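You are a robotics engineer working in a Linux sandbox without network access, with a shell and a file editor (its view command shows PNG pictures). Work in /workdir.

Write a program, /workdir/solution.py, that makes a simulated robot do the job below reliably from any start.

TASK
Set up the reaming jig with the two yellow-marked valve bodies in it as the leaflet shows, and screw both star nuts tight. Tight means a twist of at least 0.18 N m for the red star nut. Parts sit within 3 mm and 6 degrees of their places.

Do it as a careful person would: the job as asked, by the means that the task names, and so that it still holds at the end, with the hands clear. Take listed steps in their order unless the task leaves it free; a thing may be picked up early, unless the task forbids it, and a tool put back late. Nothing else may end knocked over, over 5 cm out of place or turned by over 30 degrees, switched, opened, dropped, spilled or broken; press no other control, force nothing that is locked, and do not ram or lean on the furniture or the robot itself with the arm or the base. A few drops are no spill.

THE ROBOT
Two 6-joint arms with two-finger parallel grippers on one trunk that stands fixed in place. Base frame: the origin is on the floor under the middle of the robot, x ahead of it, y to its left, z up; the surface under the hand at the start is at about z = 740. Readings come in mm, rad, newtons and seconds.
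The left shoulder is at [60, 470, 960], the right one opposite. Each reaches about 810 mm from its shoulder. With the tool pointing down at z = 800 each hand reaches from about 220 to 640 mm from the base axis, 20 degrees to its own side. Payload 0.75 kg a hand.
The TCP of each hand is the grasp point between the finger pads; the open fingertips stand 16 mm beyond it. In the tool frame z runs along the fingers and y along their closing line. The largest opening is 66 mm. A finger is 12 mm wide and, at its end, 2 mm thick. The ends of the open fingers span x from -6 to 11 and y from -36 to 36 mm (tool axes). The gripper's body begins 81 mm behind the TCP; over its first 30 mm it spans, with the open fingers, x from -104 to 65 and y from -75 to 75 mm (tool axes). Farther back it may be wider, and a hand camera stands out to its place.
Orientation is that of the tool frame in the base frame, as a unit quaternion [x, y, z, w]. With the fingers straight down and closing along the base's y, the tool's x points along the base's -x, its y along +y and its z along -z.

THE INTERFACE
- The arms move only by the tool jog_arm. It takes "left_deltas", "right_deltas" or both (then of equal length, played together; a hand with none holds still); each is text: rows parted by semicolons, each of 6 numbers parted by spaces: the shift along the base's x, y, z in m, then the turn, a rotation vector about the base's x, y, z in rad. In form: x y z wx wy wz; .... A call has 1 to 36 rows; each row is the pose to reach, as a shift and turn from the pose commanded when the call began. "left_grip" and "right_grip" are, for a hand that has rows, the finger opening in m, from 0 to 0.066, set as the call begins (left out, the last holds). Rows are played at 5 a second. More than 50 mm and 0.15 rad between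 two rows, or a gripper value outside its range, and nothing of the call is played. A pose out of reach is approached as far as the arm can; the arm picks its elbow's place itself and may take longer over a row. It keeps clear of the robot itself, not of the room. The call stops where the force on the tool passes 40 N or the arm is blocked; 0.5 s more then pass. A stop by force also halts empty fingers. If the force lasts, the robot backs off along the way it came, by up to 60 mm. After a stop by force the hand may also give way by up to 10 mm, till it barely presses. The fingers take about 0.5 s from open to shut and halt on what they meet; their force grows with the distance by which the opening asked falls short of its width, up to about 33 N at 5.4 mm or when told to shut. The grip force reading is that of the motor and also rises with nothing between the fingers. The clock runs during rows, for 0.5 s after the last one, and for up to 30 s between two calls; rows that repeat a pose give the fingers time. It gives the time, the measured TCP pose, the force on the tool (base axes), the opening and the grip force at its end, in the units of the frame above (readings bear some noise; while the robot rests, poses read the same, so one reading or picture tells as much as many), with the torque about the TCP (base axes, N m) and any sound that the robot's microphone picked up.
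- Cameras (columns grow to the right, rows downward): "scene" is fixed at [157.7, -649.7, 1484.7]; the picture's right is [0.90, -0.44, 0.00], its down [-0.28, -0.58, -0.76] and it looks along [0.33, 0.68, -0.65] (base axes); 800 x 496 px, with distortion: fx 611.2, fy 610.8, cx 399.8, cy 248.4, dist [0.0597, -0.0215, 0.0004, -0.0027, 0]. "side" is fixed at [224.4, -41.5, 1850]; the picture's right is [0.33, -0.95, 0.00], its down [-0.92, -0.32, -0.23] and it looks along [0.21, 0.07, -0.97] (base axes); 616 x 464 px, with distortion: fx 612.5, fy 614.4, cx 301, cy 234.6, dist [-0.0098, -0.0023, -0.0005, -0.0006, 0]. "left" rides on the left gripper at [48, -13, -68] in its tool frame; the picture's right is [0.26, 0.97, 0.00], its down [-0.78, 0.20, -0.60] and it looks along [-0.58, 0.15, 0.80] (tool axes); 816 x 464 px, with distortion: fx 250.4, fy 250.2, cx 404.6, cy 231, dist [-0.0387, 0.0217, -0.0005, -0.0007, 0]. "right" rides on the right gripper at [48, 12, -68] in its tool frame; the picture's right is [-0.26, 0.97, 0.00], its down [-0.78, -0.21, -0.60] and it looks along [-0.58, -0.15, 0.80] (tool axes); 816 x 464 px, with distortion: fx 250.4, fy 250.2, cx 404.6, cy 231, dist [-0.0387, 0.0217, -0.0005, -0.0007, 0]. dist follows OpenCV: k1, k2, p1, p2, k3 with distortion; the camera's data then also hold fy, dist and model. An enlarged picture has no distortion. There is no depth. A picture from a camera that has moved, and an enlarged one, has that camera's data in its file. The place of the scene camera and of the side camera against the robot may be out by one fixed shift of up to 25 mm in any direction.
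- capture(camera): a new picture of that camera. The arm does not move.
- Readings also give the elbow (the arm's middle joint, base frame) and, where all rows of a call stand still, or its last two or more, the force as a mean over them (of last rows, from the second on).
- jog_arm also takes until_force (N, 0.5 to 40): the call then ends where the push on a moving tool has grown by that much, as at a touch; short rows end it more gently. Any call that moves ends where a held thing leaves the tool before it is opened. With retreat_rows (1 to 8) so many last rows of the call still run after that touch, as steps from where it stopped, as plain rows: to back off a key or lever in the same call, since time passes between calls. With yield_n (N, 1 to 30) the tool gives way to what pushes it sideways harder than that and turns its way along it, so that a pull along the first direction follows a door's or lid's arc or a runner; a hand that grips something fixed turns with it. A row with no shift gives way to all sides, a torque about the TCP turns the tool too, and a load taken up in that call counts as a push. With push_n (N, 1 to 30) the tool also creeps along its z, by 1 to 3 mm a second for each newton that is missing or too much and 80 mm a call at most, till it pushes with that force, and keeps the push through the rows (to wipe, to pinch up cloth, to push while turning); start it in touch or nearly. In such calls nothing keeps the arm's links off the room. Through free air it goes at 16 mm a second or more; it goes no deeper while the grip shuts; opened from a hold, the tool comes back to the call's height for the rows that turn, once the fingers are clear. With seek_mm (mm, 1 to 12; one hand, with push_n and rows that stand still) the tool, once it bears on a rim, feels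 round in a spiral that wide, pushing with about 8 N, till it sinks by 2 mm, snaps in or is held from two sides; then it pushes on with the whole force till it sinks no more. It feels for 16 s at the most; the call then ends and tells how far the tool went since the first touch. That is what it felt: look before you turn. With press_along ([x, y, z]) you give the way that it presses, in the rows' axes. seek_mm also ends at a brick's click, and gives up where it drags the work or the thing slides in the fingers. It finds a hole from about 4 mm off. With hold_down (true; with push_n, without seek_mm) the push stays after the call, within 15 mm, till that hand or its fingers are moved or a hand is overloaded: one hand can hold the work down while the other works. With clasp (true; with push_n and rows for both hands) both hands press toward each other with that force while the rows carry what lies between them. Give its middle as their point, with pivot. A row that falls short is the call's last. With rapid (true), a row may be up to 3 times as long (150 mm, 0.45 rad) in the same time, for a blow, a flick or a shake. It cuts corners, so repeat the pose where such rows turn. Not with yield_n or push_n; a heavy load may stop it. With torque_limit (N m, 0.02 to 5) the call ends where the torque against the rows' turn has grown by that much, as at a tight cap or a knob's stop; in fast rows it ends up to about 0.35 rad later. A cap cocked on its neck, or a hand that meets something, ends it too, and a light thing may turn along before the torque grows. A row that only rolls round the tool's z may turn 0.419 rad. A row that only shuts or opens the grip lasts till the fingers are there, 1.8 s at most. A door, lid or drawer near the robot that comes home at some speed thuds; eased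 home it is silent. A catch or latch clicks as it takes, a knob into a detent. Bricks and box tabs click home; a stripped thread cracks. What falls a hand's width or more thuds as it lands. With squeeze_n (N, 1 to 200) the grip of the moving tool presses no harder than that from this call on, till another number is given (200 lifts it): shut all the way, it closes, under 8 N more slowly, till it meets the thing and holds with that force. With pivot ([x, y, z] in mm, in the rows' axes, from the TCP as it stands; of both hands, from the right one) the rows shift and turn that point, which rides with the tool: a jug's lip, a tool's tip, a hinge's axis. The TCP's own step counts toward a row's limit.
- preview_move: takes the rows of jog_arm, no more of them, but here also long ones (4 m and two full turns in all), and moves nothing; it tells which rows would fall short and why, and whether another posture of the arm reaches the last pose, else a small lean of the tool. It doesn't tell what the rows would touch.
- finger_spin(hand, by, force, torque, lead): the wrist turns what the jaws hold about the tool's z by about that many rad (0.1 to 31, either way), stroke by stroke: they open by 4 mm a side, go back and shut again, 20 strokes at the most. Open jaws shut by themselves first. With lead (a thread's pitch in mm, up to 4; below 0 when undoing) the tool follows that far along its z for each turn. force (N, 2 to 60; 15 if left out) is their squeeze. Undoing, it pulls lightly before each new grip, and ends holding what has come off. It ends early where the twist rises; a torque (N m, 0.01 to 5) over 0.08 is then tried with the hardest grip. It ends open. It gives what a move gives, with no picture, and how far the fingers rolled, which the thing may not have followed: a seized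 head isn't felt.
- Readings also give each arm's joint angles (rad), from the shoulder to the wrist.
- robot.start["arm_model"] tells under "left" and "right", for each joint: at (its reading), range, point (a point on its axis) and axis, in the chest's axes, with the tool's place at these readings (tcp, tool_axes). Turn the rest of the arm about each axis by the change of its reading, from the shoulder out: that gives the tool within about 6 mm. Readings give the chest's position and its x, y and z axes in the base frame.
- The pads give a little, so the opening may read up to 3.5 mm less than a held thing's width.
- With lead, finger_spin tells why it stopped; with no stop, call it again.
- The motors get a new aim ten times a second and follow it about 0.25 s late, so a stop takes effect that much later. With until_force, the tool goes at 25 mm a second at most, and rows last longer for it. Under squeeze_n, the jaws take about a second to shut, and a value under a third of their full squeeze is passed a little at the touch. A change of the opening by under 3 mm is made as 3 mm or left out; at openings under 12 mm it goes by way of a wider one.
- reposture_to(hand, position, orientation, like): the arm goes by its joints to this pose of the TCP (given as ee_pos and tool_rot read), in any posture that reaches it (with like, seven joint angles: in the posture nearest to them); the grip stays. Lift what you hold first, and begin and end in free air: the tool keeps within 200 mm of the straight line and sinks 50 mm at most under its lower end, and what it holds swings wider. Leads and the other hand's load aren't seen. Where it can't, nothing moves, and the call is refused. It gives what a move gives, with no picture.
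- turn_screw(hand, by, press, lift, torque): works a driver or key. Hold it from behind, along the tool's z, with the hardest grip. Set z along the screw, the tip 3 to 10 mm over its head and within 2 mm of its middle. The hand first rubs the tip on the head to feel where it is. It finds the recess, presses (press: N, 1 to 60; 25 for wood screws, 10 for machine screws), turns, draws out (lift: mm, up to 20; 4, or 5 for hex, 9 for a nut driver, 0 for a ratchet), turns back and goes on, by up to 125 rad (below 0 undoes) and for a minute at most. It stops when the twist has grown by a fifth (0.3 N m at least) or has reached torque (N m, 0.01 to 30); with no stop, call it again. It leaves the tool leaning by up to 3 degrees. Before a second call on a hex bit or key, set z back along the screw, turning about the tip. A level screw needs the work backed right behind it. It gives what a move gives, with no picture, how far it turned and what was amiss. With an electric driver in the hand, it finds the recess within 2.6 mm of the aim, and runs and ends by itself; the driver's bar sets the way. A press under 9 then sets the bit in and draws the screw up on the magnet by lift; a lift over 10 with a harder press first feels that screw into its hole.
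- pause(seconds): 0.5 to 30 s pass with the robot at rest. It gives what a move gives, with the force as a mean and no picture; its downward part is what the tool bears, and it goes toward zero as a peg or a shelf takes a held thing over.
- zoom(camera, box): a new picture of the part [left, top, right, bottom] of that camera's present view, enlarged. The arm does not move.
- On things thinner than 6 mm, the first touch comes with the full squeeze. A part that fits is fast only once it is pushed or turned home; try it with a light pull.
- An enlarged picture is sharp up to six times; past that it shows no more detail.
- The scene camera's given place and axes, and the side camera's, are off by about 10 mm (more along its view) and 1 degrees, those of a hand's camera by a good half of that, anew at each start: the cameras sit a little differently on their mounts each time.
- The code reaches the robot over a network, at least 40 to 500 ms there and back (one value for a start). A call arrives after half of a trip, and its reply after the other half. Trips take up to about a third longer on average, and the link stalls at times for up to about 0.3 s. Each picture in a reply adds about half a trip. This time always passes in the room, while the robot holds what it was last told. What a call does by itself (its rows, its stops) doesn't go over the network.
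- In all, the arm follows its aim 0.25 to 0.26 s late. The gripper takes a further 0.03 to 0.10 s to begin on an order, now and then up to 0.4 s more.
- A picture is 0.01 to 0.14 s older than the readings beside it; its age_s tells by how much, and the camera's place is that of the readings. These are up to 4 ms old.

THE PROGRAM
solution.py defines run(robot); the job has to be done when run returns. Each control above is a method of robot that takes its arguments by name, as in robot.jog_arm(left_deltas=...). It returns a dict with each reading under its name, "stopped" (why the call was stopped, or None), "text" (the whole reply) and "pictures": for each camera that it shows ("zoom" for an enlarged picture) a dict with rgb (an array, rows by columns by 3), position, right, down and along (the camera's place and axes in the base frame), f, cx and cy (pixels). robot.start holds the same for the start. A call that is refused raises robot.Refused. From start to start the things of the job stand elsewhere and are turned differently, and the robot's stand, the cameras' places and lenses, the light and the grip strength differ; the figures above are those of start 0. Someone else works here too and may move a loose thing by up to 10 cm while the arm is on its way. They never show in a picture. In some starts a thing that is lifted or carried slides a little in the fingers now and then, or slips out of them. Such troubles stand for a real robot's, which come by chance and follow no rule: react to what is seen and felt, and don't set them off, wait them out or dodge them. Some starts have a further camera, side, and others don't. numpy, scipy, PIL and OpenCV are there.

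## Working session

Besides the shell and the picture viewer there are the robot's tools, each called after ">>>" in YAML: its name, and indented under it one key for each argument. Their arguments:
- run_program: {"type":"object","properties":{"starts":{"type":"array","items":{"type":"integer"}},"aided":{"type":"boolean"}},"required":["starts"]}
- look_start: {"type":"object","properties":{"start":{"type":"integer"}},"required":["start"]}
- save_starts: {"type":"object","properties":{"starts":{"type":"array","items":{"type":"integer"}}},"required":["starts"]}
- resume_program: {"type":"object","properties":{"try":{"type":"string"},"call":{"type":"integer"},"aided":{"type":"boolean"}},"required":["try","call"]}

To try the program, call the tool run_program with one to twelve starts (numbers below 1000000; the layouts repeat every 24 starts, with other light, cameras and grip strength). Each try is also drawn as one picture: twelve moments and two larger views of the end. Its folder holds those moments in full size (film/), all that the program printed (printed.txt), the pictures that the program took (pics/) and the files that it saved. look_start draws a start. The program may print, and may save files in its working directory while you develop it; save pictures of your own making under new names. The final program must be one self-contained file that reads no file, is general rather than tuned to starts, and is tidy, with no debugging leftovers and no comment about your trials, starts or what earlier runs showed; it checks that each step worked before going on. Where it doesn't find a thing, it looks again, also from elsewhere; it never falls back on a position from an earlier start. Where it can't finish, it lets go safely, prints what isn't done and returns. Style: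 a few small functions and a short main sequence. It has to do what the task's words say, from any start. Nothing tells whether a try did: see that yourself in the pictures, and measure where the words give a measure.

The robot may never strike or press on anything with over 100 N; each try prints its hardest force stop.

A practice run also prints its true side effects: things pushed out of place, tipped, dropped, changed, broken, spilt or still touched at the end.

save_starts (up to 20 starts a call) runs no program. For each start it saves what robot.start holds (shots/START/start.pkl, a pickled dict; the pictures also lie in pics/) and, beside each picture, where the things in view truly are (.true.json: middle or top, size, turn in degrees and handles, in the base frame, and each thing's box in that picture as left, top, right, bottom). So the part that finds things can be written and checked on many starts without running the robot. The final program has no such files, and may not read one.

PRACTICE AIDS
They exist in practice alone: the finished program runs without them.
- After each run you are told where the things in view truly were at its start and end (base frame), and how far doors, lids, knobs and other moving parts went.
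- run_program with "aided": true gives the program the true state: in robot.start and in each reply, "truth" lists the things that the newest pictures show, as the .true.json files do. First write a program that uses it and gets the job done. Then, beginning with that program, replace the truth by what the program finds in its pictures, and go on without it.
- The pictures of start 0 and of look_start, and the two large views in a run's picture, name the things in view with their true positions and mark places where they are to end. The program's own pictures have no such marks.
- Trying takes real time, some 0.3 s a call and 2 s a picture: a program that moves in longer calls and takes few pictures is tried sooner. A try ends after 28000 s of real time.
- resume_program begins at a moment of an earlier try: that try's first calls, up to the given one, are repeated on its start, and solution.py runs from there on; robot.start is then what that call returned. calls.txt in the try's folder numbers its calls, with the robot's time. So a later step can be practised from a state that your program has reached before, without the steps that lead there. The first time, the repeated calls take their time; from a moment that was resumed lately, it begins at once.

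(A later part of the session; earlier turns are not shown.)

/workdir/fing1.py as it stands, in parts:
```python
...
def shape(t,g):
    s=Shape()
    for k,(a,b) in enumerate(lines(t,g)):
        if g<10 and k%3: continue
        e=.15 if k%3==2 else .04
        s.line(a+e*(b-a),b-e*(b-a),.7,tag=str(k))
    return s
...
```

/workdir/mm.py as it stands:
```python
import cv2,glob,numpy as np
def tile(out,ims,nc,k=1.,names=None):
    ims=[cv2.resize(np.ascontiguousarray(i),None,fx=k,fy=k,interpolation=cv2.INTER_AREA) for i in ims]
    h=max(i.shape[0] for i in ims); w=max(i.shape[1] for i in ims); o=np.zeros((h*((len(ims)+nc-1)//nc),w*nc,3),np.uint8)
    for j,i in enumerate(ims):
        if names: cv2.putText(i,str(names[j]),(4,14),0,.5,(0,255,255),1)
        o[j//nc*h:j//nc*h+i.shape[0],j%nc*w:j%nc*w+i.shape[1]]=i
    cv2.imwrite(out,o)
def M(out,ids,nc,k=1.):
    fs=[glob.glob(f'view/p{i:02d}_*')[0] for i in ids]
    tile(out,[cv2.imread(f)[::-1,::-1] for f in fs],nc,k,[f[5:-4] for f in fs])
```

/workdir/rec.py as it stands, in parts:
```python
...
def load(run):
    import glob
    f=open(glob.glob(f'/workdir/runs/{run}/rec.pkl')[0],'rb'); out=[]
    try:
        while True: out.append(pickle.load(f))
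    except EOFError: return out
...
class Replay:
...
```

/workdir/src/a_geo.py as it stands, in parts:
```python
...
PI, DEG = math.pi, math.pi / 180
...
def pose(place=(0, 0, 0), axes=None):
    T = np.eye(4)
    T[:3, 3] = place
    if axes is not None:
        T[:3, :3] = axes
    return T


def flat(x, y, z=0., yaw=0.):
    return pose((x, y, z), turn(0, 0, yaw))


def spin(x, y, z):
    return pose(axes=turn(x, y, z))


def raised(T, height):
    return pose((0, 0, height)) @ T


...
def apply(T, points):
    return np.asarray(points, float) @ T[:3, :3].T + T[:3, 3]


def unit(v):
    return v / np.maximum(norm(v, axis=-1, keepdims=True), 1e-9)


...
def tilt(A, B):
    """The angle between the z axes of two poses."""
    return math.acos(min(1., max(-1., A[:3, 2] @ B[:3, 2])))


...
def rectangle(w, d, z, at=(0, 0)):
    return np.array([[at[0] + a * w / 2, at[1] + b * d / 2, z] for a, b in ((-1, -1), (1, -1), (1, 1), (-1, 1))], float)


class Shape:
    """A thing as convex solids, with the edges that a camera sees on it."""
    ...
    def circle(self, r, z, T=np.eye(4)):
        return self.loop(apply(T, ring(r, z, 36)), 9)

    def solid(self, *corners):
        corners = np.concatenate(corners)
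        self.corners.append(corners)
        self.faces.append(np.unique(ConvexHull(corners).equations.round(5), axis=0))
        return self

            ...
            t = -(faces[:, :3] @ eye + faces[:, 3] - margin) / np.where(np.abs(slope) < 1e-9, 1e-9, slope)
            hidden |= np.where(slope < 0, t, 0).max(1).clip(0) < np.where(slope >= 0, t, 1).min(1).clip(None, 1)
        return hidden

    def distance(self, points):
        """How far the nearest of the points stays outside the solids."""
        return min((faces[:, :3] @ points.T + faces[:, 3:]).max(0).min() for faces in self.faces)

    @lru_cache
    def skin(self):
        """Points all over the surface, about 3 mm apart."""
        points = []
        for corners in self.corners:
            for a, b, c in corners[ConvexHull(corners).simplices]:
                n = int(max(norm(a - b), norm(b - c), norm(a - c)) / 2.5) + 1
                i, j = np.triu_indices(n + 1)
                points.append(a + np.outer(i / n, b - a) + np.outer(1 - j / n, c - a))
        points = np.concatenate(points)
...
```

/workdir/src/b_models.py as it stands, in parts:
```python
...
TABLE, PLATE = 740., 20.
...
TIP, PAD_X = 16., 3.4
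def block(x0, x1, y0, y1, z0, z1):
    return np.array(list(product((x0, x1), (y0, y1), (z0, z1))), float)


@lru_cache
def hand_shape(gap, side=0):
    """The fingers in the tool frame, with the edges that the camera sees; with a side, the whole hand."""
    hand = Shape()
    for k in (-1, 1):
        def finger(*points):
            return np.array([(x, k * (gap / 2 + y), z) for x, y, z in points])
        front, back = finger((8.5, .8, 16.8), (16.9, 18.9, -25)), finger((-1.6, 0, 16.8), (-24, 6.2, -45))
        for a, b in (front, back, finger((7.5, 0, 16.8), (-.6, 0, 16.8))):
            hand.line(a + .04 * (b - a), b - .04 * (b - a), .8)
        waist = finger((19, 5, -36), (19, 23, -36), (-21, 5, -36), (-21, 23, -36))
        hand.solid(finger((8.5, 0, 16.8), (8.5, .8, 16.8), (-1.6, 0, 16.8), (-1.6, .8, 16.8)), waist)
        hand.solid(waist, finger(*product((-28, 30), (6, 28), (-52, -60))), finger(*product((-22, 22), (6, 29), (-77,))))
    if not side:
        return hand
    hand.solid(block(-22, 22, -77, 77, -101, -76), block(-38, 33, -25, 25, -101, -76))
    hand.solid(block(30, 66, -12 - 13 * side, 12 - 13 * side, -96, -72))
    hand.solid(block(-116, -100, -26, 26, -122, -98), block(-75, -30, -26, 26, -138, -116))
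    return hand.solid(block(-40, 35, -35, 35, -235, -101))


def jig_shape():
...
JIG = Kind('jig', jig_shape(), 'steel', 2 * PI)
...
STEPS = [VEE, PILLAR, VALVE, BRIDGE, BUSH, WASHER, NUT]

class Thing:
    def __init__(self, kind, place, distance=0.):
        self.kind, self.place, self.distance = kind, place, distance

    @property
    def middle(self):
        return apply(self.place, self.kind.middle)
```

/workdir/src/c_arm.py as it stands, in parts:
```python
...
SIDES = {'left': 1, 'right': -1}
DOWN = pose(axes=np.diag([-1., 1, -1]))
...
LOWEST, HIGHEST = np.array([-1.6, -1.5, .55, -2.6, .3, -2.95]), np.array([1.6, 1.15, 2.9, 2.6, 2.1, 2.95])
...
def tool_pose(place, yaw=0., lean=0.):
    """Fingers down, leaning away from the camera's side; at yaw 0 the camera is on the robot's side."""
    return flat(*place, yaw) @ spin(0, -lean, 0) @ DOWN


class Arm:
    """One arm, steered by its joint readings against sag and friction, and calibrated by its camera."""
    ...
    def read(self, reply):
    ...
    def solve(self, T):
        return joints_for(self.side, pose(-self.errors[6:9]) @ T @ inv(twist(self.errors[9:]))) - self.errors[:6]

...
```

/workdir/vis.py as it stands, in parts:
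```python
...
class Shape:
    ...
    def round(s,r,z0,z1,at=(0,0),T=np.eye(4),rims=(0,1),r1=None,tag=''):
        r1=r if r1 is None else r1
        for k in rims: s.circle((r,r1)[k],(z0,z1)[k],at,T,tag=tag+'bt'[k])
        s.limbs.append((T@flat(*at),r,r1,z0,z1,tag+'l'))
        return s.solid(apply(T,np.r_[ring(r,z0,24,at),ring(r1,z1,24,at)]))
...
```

View /workdir/view/a.png

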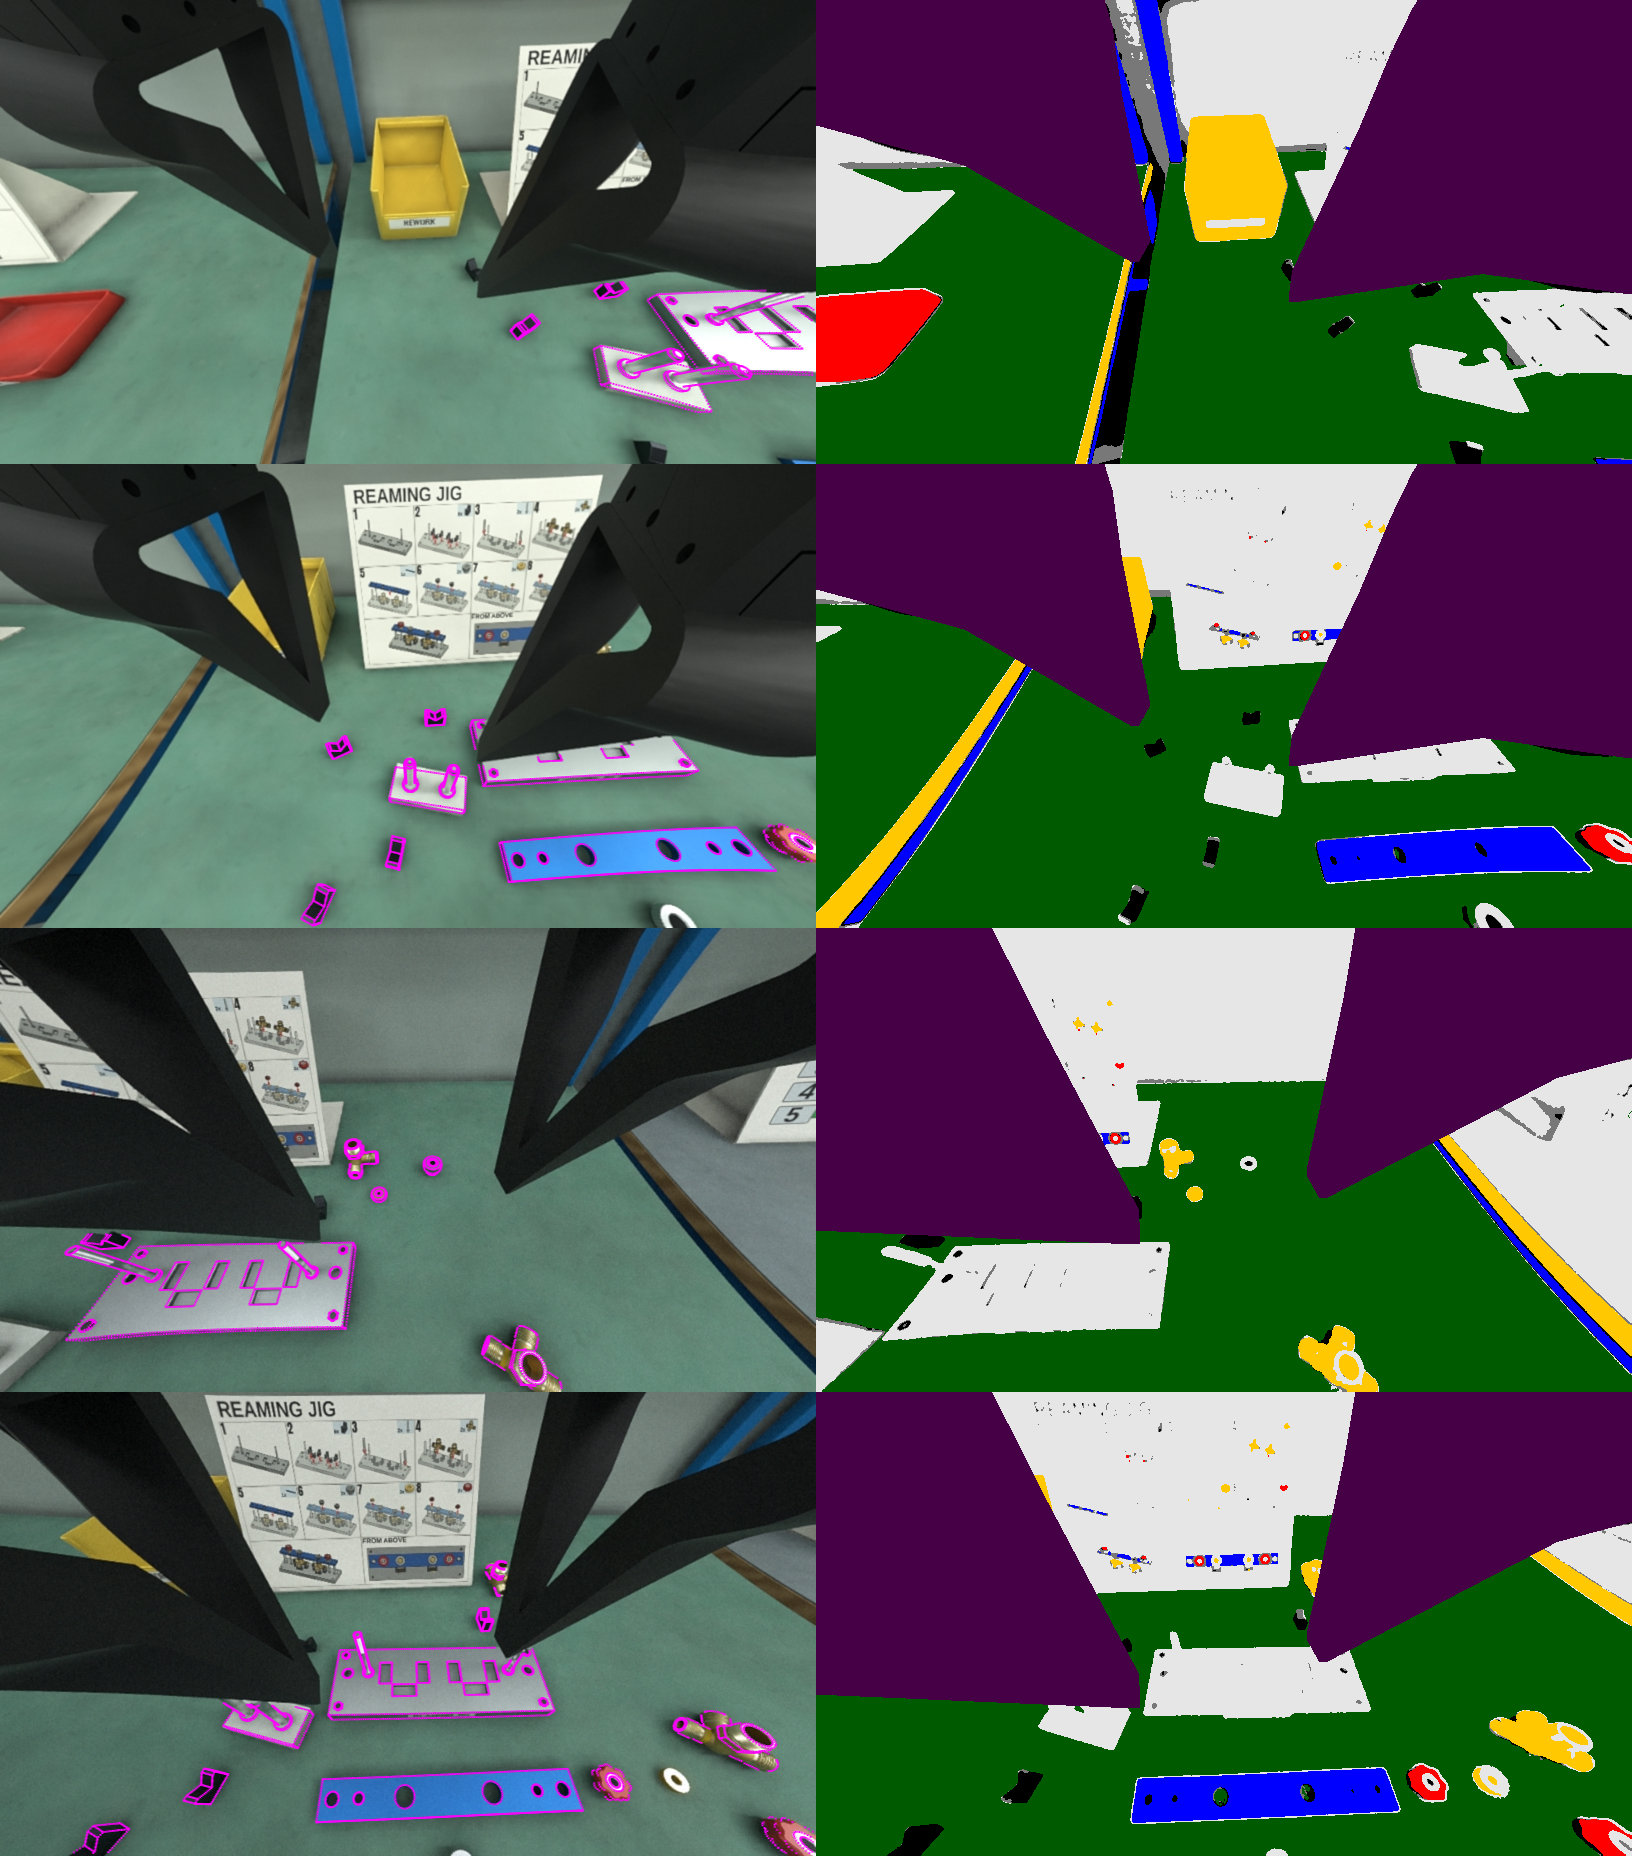

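```bash
cd /workdir; python - <<'E'
import pickle,numpy as np
L=pickle.load(open('layouts.pkl','rb'))
print(L[7].keys()); print(L[7]['things'][:2])
import cv2
ims=[]
for i in range(24):
    im=np.full((260,520,3),255,np.uint8)
    f=lambda x,y:(int(260-y*.36),int(260-(x-180)*.36))
    J=L[i]['jig']; cv2.rectangle(im,f(J[0,3]-50,J[1,3]-150),f(J[0,3]+50,J[1,3]+150),(120,120,120),1)
    for s in(1,-1): cv2.circle(im,f(60,470*s),int(595*.36),(200,230,200),1)
    for t in L[i]['things']:
        n=t['name'] if isinstance(t,dict) else t[0]; c=t['centre'] if isinstance(t,dict) else t[1]
        col={'vee':(0,0,0),'pillar':(160,160,160),'valve':(0,200,255),'bridge':(255,0,0),'bush':(0,160,0),'washer':(255,0,255),'nut':(0,0,255)}
        k=[k for k in col if k in n][0]; cv2.circle(im,f(c[0],c[1]),5,col[k],-1)
    cv2.putText(im,str(i),(3,15),0,.5,(0,0,0)); cv2.rectangle(im,(0,0),(519,259),(0,0,0),1); ims.append(im)
from mm import tile
tile('view/b.png',ims,4,.8)
E
```

```text
dict_keys(['jig', 'things', 'cams'])
[{'name': 'black vee block', 'centre': [338.0, 211.0, 753.0], 'size': [30.0, 14.0, 26.0], 'yaw': -23.0, 'tilt': 0, 'foot_top_z': [740.0, 766.0]}, {'name': 'black vee block', 'centre': [624.0, 265.0, 753.0], 'size': [30.0, 14.0, 26.0], 'yaw': -160.0, 'tilt': 0, 'foot_top_z': [740.0, 766.0]}]
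```

View /workdir/view/b.png

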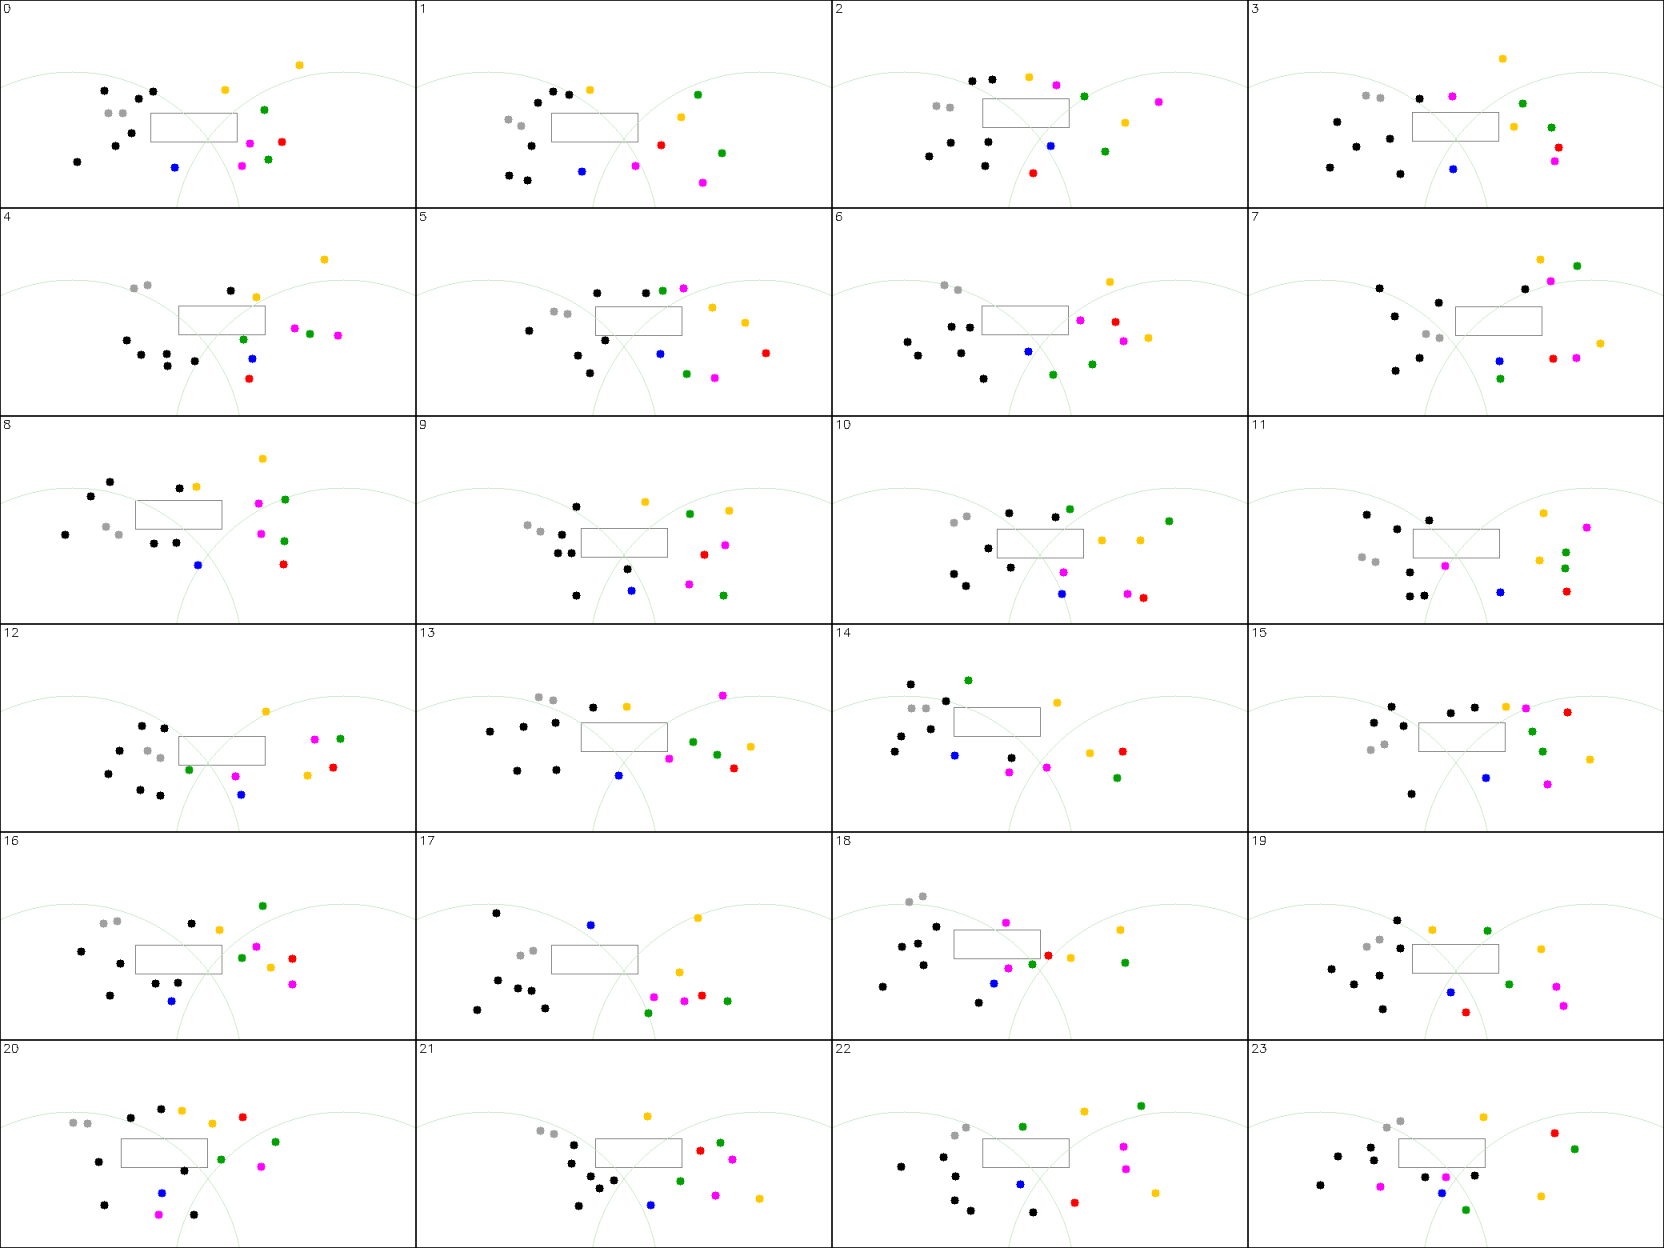

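```bash
cd /workdir; python - <<'E'
s=open('src/a_geo.py').read()
old=s[s.index("    def distance(self, points):"):s.index("    @lru_cache\n    def skin")]
new='''    def distance(self, points, least=25.):
        """How far the nearest of the points stays outside the solids, if that is less than the given length."""
        for corners, faces in zip(self.corners, self.faces):
            near = points
            for k in (2, 0, 1):
                near = near[(near[:, k] > corners[:, k].min() - least) & (near[:, k] < corners[:, k].max() + least)]
            least = (faces[:, :3] @ near.T + faces[:, 3:]).max(0).min(initial=least)
        return least

'''
s=s.replace(old,new); open('src/a_geo.py','w').write(s)
s=open('src/b_models.py').read()
s=s.replace('''def hand_shape(gap, side=0):
    """The fingers in the tool frame, with the edges that the camera sees; with a side, the whole hand."""''','''def finger_shape(gap):
    """The fingers in the tool frame, with the edges that the hand's camera sees."""''')
s=s.replace('''    if not side:
        return hand
    hand.solid(block(-22, 22, -77, 77, -101, -76)''','''    return hand


@lru_cache
def palm_shape(side):
    """The gripper's body and camera in the tool frame."""
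    hand = Shape().solid(block(-22, 22, -77, 77, -101, -76)''')
old=s[s.index("class Thing:"):]
new='''class Thing:
    """A thing at its place. doubt: how poorly it was seen; seat: its seat in the jig once it is built in."""

    def __init__(self, kind, place, doubt=0.):
        self.kind, self.place, self.doubt, self.seat = kind, place, doubt, None

    @property
    def middle(self):
        return apply(self.place, self.kind.middle)
'''
s=s.replace(old,new)
open('src/b_models.py','w').write(s)
for f in ('src/c_arm.py','t_see.py'):
    s=open(f).read().replace('hand_shape','finger_shape'); open(f,'w').write(s)
E
cat > src/f_plan.py <<'E'
from d_see import *  #dev


# ---------------------------------------------------------------- choosing grasps and ways

LEANS = np.radians([0, 8, -8, 16, -16, 23, -23, 30, -30, 37, -37, 45, -45, 55, -55, 67, -67, 80, -80])
PAD = np.array([PAD_X, 0, TIP - 3])


@lru_cache
def grasps(kind):
    """The ways to hold a thing: the tool's pose in the thing's frame, and the width there."""
    found = []
    for (yaw, width, height), lean in product(kind.holds, LEANS):
        pad = (0, 0, height + 3 * math.cos(lean) + 5 * abs(math.sin(lean)))
        found.append((tool_pose(pad, yaw, lean) @ pose(-PAD), width))
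    return found


def room(arm, tool, gap, points, ceiling=25.):
    """How far the hand stays from the table and from the points."""
    fingers, palm, back = finger_shape(round(gap)), palm_shape(arm.side), inv(tool)
    tips = apply(tool, fingers.corners[0])[:, 2].min()
    lowest = apply(tool, np.concatenate(palm.corners + fingers.corners[1::2]))[:, 2].min()
    points = points[points[:, 2] > min(tips - 1, lowest - ceiling)]
    inside = apply(back, points)
    return min(fingers.distance(inside[points[:, 2] > tips - 1], ceiling), palm.distance(inside, ceiling + 4) - 4,
               lowest - TABLE - 4, ceiling if tips > TABLE else -1)


def strain(arm, tool, rise):
    """How awkward it is for the arm to work at a tool pose and straight above it."""
    cost = (tilt(tool, DOWN) / (45 * DEG)) ** 2
    sight = unit(tool[:3, :3] @ (PAD - arm.mount[:3, 3]))
    cost += (max(0., sight[2] + .75) / .35) ** 2
    ends = [arm.solve(raised(tool, height)) for height in (0, rise)]
    if not all(map(arm.allows, ends)) or np.abs(ends[0] - ends[1]).max() > .6:
        return np.inf
    margin = np.minimum(np.min(ends, 0) - LOWEST, HIGHEST - np.max(ends, 0))
    return cost + (np.maximum(1 - margin / .35, 0) ** 2).sum() * 1.5 + (ends[0][5] / 4) ** 2


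class Station:
    """A place where a thing is taken or put down, with the cost of each grasp there."""

    def __init__(self, kind, place, points, rise, play):
        self.kind, self.place, self.rise, self.play = kind, place, rise, play
        self.points = points[norm(points[:, :2] - place[:2, 3], axis=1) < 280]
        self.own = apply(place, kind.shape.skin())

    @lru_cache
    def reachable(self, arm, index):
        tools = [self.place @ spin(0, 0, 2 * PI * k / self.kind.turns) @ grasps(self.kind)[index][0]
                 for k in range(self.kind.turns)]
        costs = [(strain(arm, tool, self.rise), tool) for tool in tools if abs(tool[2, 1]) < .2 and tool[2, 2] < 0]
        return sorted((c for c in costs if c[0] < np.inf), key=lambda c: c[0])

    def bound(self, arm, index):
        return min([cost for cost, _ in self.reachable(arm, index)], default=np.inf)

    @lru_cache
    def best(self, arm, index):
        """The lowest cost of a grasp here, and its tool pose."""
        best, gap = (np.inf, None), grasps(self.kind)[index][1] + self.play
        for cost, tool in self.reachable(arm, index):
            if cost < best[0] and palm_shape(arm.side).distance(apply(inv(tool), self.own)) > 5:
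                space = min(room(arm, raised(tool, height), gap, self.points, 12) for height in (0, self.rise / 2))
                cost += (6 / (space + .5)) ** 2 - .23 if space > .5 else np.inf
                best = min(best, (cost, tool), key=lambda c: c[0])
        return best


def best_carry(arms, source, target, limit=np.inf):
    """The cheapest way from one station to another: cost, arm, width of the hold and the tool's two poses."""
    choices = [(source.bound(arm, k) + target.bound(arm, k), arm, k)
               for arm in arms for k in range(len(grasps(source.kind))) if source.bound(arm, k) < limit]
    best = (limit, None, None, None, None)
    for bound, arm, k in sorted(choices, key=lambda choice: choice[0]):
        if bound < best[0] and source.bound(arm, k) + target.best(arm, k)[0] < best[0]:
            (taking, take), (putting, put) = source.best(arm, k), target.best(arm, k)
            if taking + putting < best[0]:
                best = (taking + putting, arm, grasps(source.kind)[k][1], take, put)
    return best
E
sed -i 's/    @lru_cache\n    def reachable/X/' src/f_plan.py
sed -i 's/^    @lru_cache$/    @lru_cache(4096)/' src/f_plan.py
cat > t_plan.py <<'E'
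import sys,time,pickle; sys.path[:0]=['/workdir','/workdir/src']
from f_plan import *
from rec import *
LAY=pickle.load(open('layouts.pkl','rb')); LAY[15]['jig']=flat(510,-50,760,-PI/2)
R=Replay('009_start7'); arms=[Arm(R,h) for h in SIDES]
def lean(T,arm): 
    return math.degrees(math.asin(-T[2,0]))
if __name__=='__main__':
  for i in range(24):
    J=LAY[i]['jig']; J=flat(round(J[0,3],-1),round(J[1,3],-1),760,-PI/2); things=[Thing(JIG,J)]; out='%2d (%d,%4d)'%(i,J[0,3],J[1,3])
    for kind in STEPS:
        out+=' |'
        for seat in kind.seats:
            pts=np.concatenate([apply(t.place,t.kind.shape.skin()) for t in things])
            S=Station(kind,J@seat,pts,kind.entry+15,5)
            c,arm,w,a,b=best_carry(arms,S,S)
            out+=' %s%+3.0f/%.1f'%(arm.name[0] if w!=14 else arm.name[0].upper(),lean(a,arm),c/2) if arm else ' ---------'
            things.append(Thing(kind,J@seat))
    print(out)
E
time python t_plan.py | sort -k2 | awk '!s[$2$3]++'
```

```text
 3 (460,   0) | L-45/3.3 L-30/0.8 R-30/0.8 R-45/3.0 L -0/0.7 R -0/0.7 | l +8/0.1 r +8/0.1 | l +8/0.1 r +8/0.1 | l-23/0.7 | l +8/0.1 r +8/0.1 | l -0/0.1 r -0/0.1 | l -0/0.0 r -0/0.0
 0 (460,  50) | l+16/1.2 l -8/0.5 l+16/0.6 l+30/1.6 L -0/0.3 L+16/0.9 | l +8/0.1 r +8/0.1 | l +8/0.0 l+16/0.4 | l+16/0.2 | l -0/0.0 r+23/0.4 | l -0/0.1 r +8/0.2 | l -0/0.0 r +8/0.1
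12 (460, -50) | r+30/1.6 r+16/0.6 r -8/0.5 r+16/1.2 R+16/0.9 R -0/0.3 | l +8/0.1 r +8/0.1 | r+16/0.4 r +8/0.0 | r+16/0.2 | r+23/0.4 r -0/0.0 | l +8/0.2 r -0/0.1 | l +8/0.1 r -0/0.0
 1 (460, 100) | l+16/0.7 l -0/0.3 l +8/0.2 l+23/0.7 L -0/0.2 L +8/0.3 | l +8/0.1 r+16/0.2 | l -0/0.0 l +8/0.1 | l -0/0.1 | l -0/0.0 l +8/0.1 | l -0/0.1 r+23/0.5 | l -0/0.0 r+23/0.4
13 (510,   0) | L-45/3.4 L-30/1.4 R-30/1.4 R-45/3.1 l+16/1.4 r+23/1.4 | l +8/0.2 r+16/0.2 | l+23/0.7 r+23/0.7 | l-37/1.4 | l+16/0.4 r+16/0.4 | l+16/0.2 r+16/0.2 | l+16/0.1 r+16/0.1
 2 (510,  50) | L-45/3.3 L-30/0.8 L-30/1.3 R-45/3.5 L -0/0.8 l-30/2.2 | l +8/0.1 r+16/0.2 | l +8/0.2 l+30/1.0 | l-30/0.8 | l+16/0.1 l+30/0.9 | l +8/0.1 r+16/0.5 | l +8/0.0 r+23/0.4
 4 (510, -50) | L-45/3.8 R-30/1.3 R-30/0.8 R-45/3.1 l-30/2.2 R -0/0.8 | l+16/0.2 r +8/0.1 | r+30/1.0 r +8/0.2 | r-30/0.8 | r+30/0.9 r+16/0.1 | l+16/0.5 r +8/0.1 | l+23/0.4 r +8/0.0
18 (510, 150) | l+16/0.7 l -8/0.3 l+16/0.3 l+23/0.8 L -0/0.2 L +8/0.4 | l -8/0.1 r+30/1.2 | l -0/0.0 l+16/0.1 | l +8/0.1 | l -0/0.0 l+16/0.1 | l -0/0.1 l+23/0.5 | l -0/0.0 l+23/0.4
 7 (510,-150) | r+23/0.8 r+16/0.3 r -8/0.3 r+16/0.7 R +8/0.4 R -0/0.2 | l+30/1.2 r -8/0.1 | r+16/0.1 r -0/0.0 | r +8/0.1 | r+16/0.1 r -0/0.0 | r+23/0.5 r -0/0.1 | r+23/0.4 r -0/0.0
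 8 (560, 100) | L-45/3.6 L-30/0.8 L-30/1.2 L-45/4.4 l+16/1.0 l-30/2.0 | l +8/0.2 r-37/1.2 | l+16/0.3 l-30/1.0 | l-37/1.1 | l+16/0.2 l-30/0.9 | l +8/0.1 r-37/1.5 | l +8/0.0 r-37/1.4
14 (560, 150) | l+16/2.8 L-30/0.8 L-30/0.8 l+37/3.0 L -0/0.5 l+23/1.3 | l -8/0.2 r-45/2.0 | l +8/0.1 l+23/0.5 | l-23/0.6 | l +8/0.0 l+23/0.4 | l +8/0.1 l-30/1.1 | l +8/0.0 l-30/0.9
real	0m58.067s
user	0m57.619s
sys	0m0.284s
```

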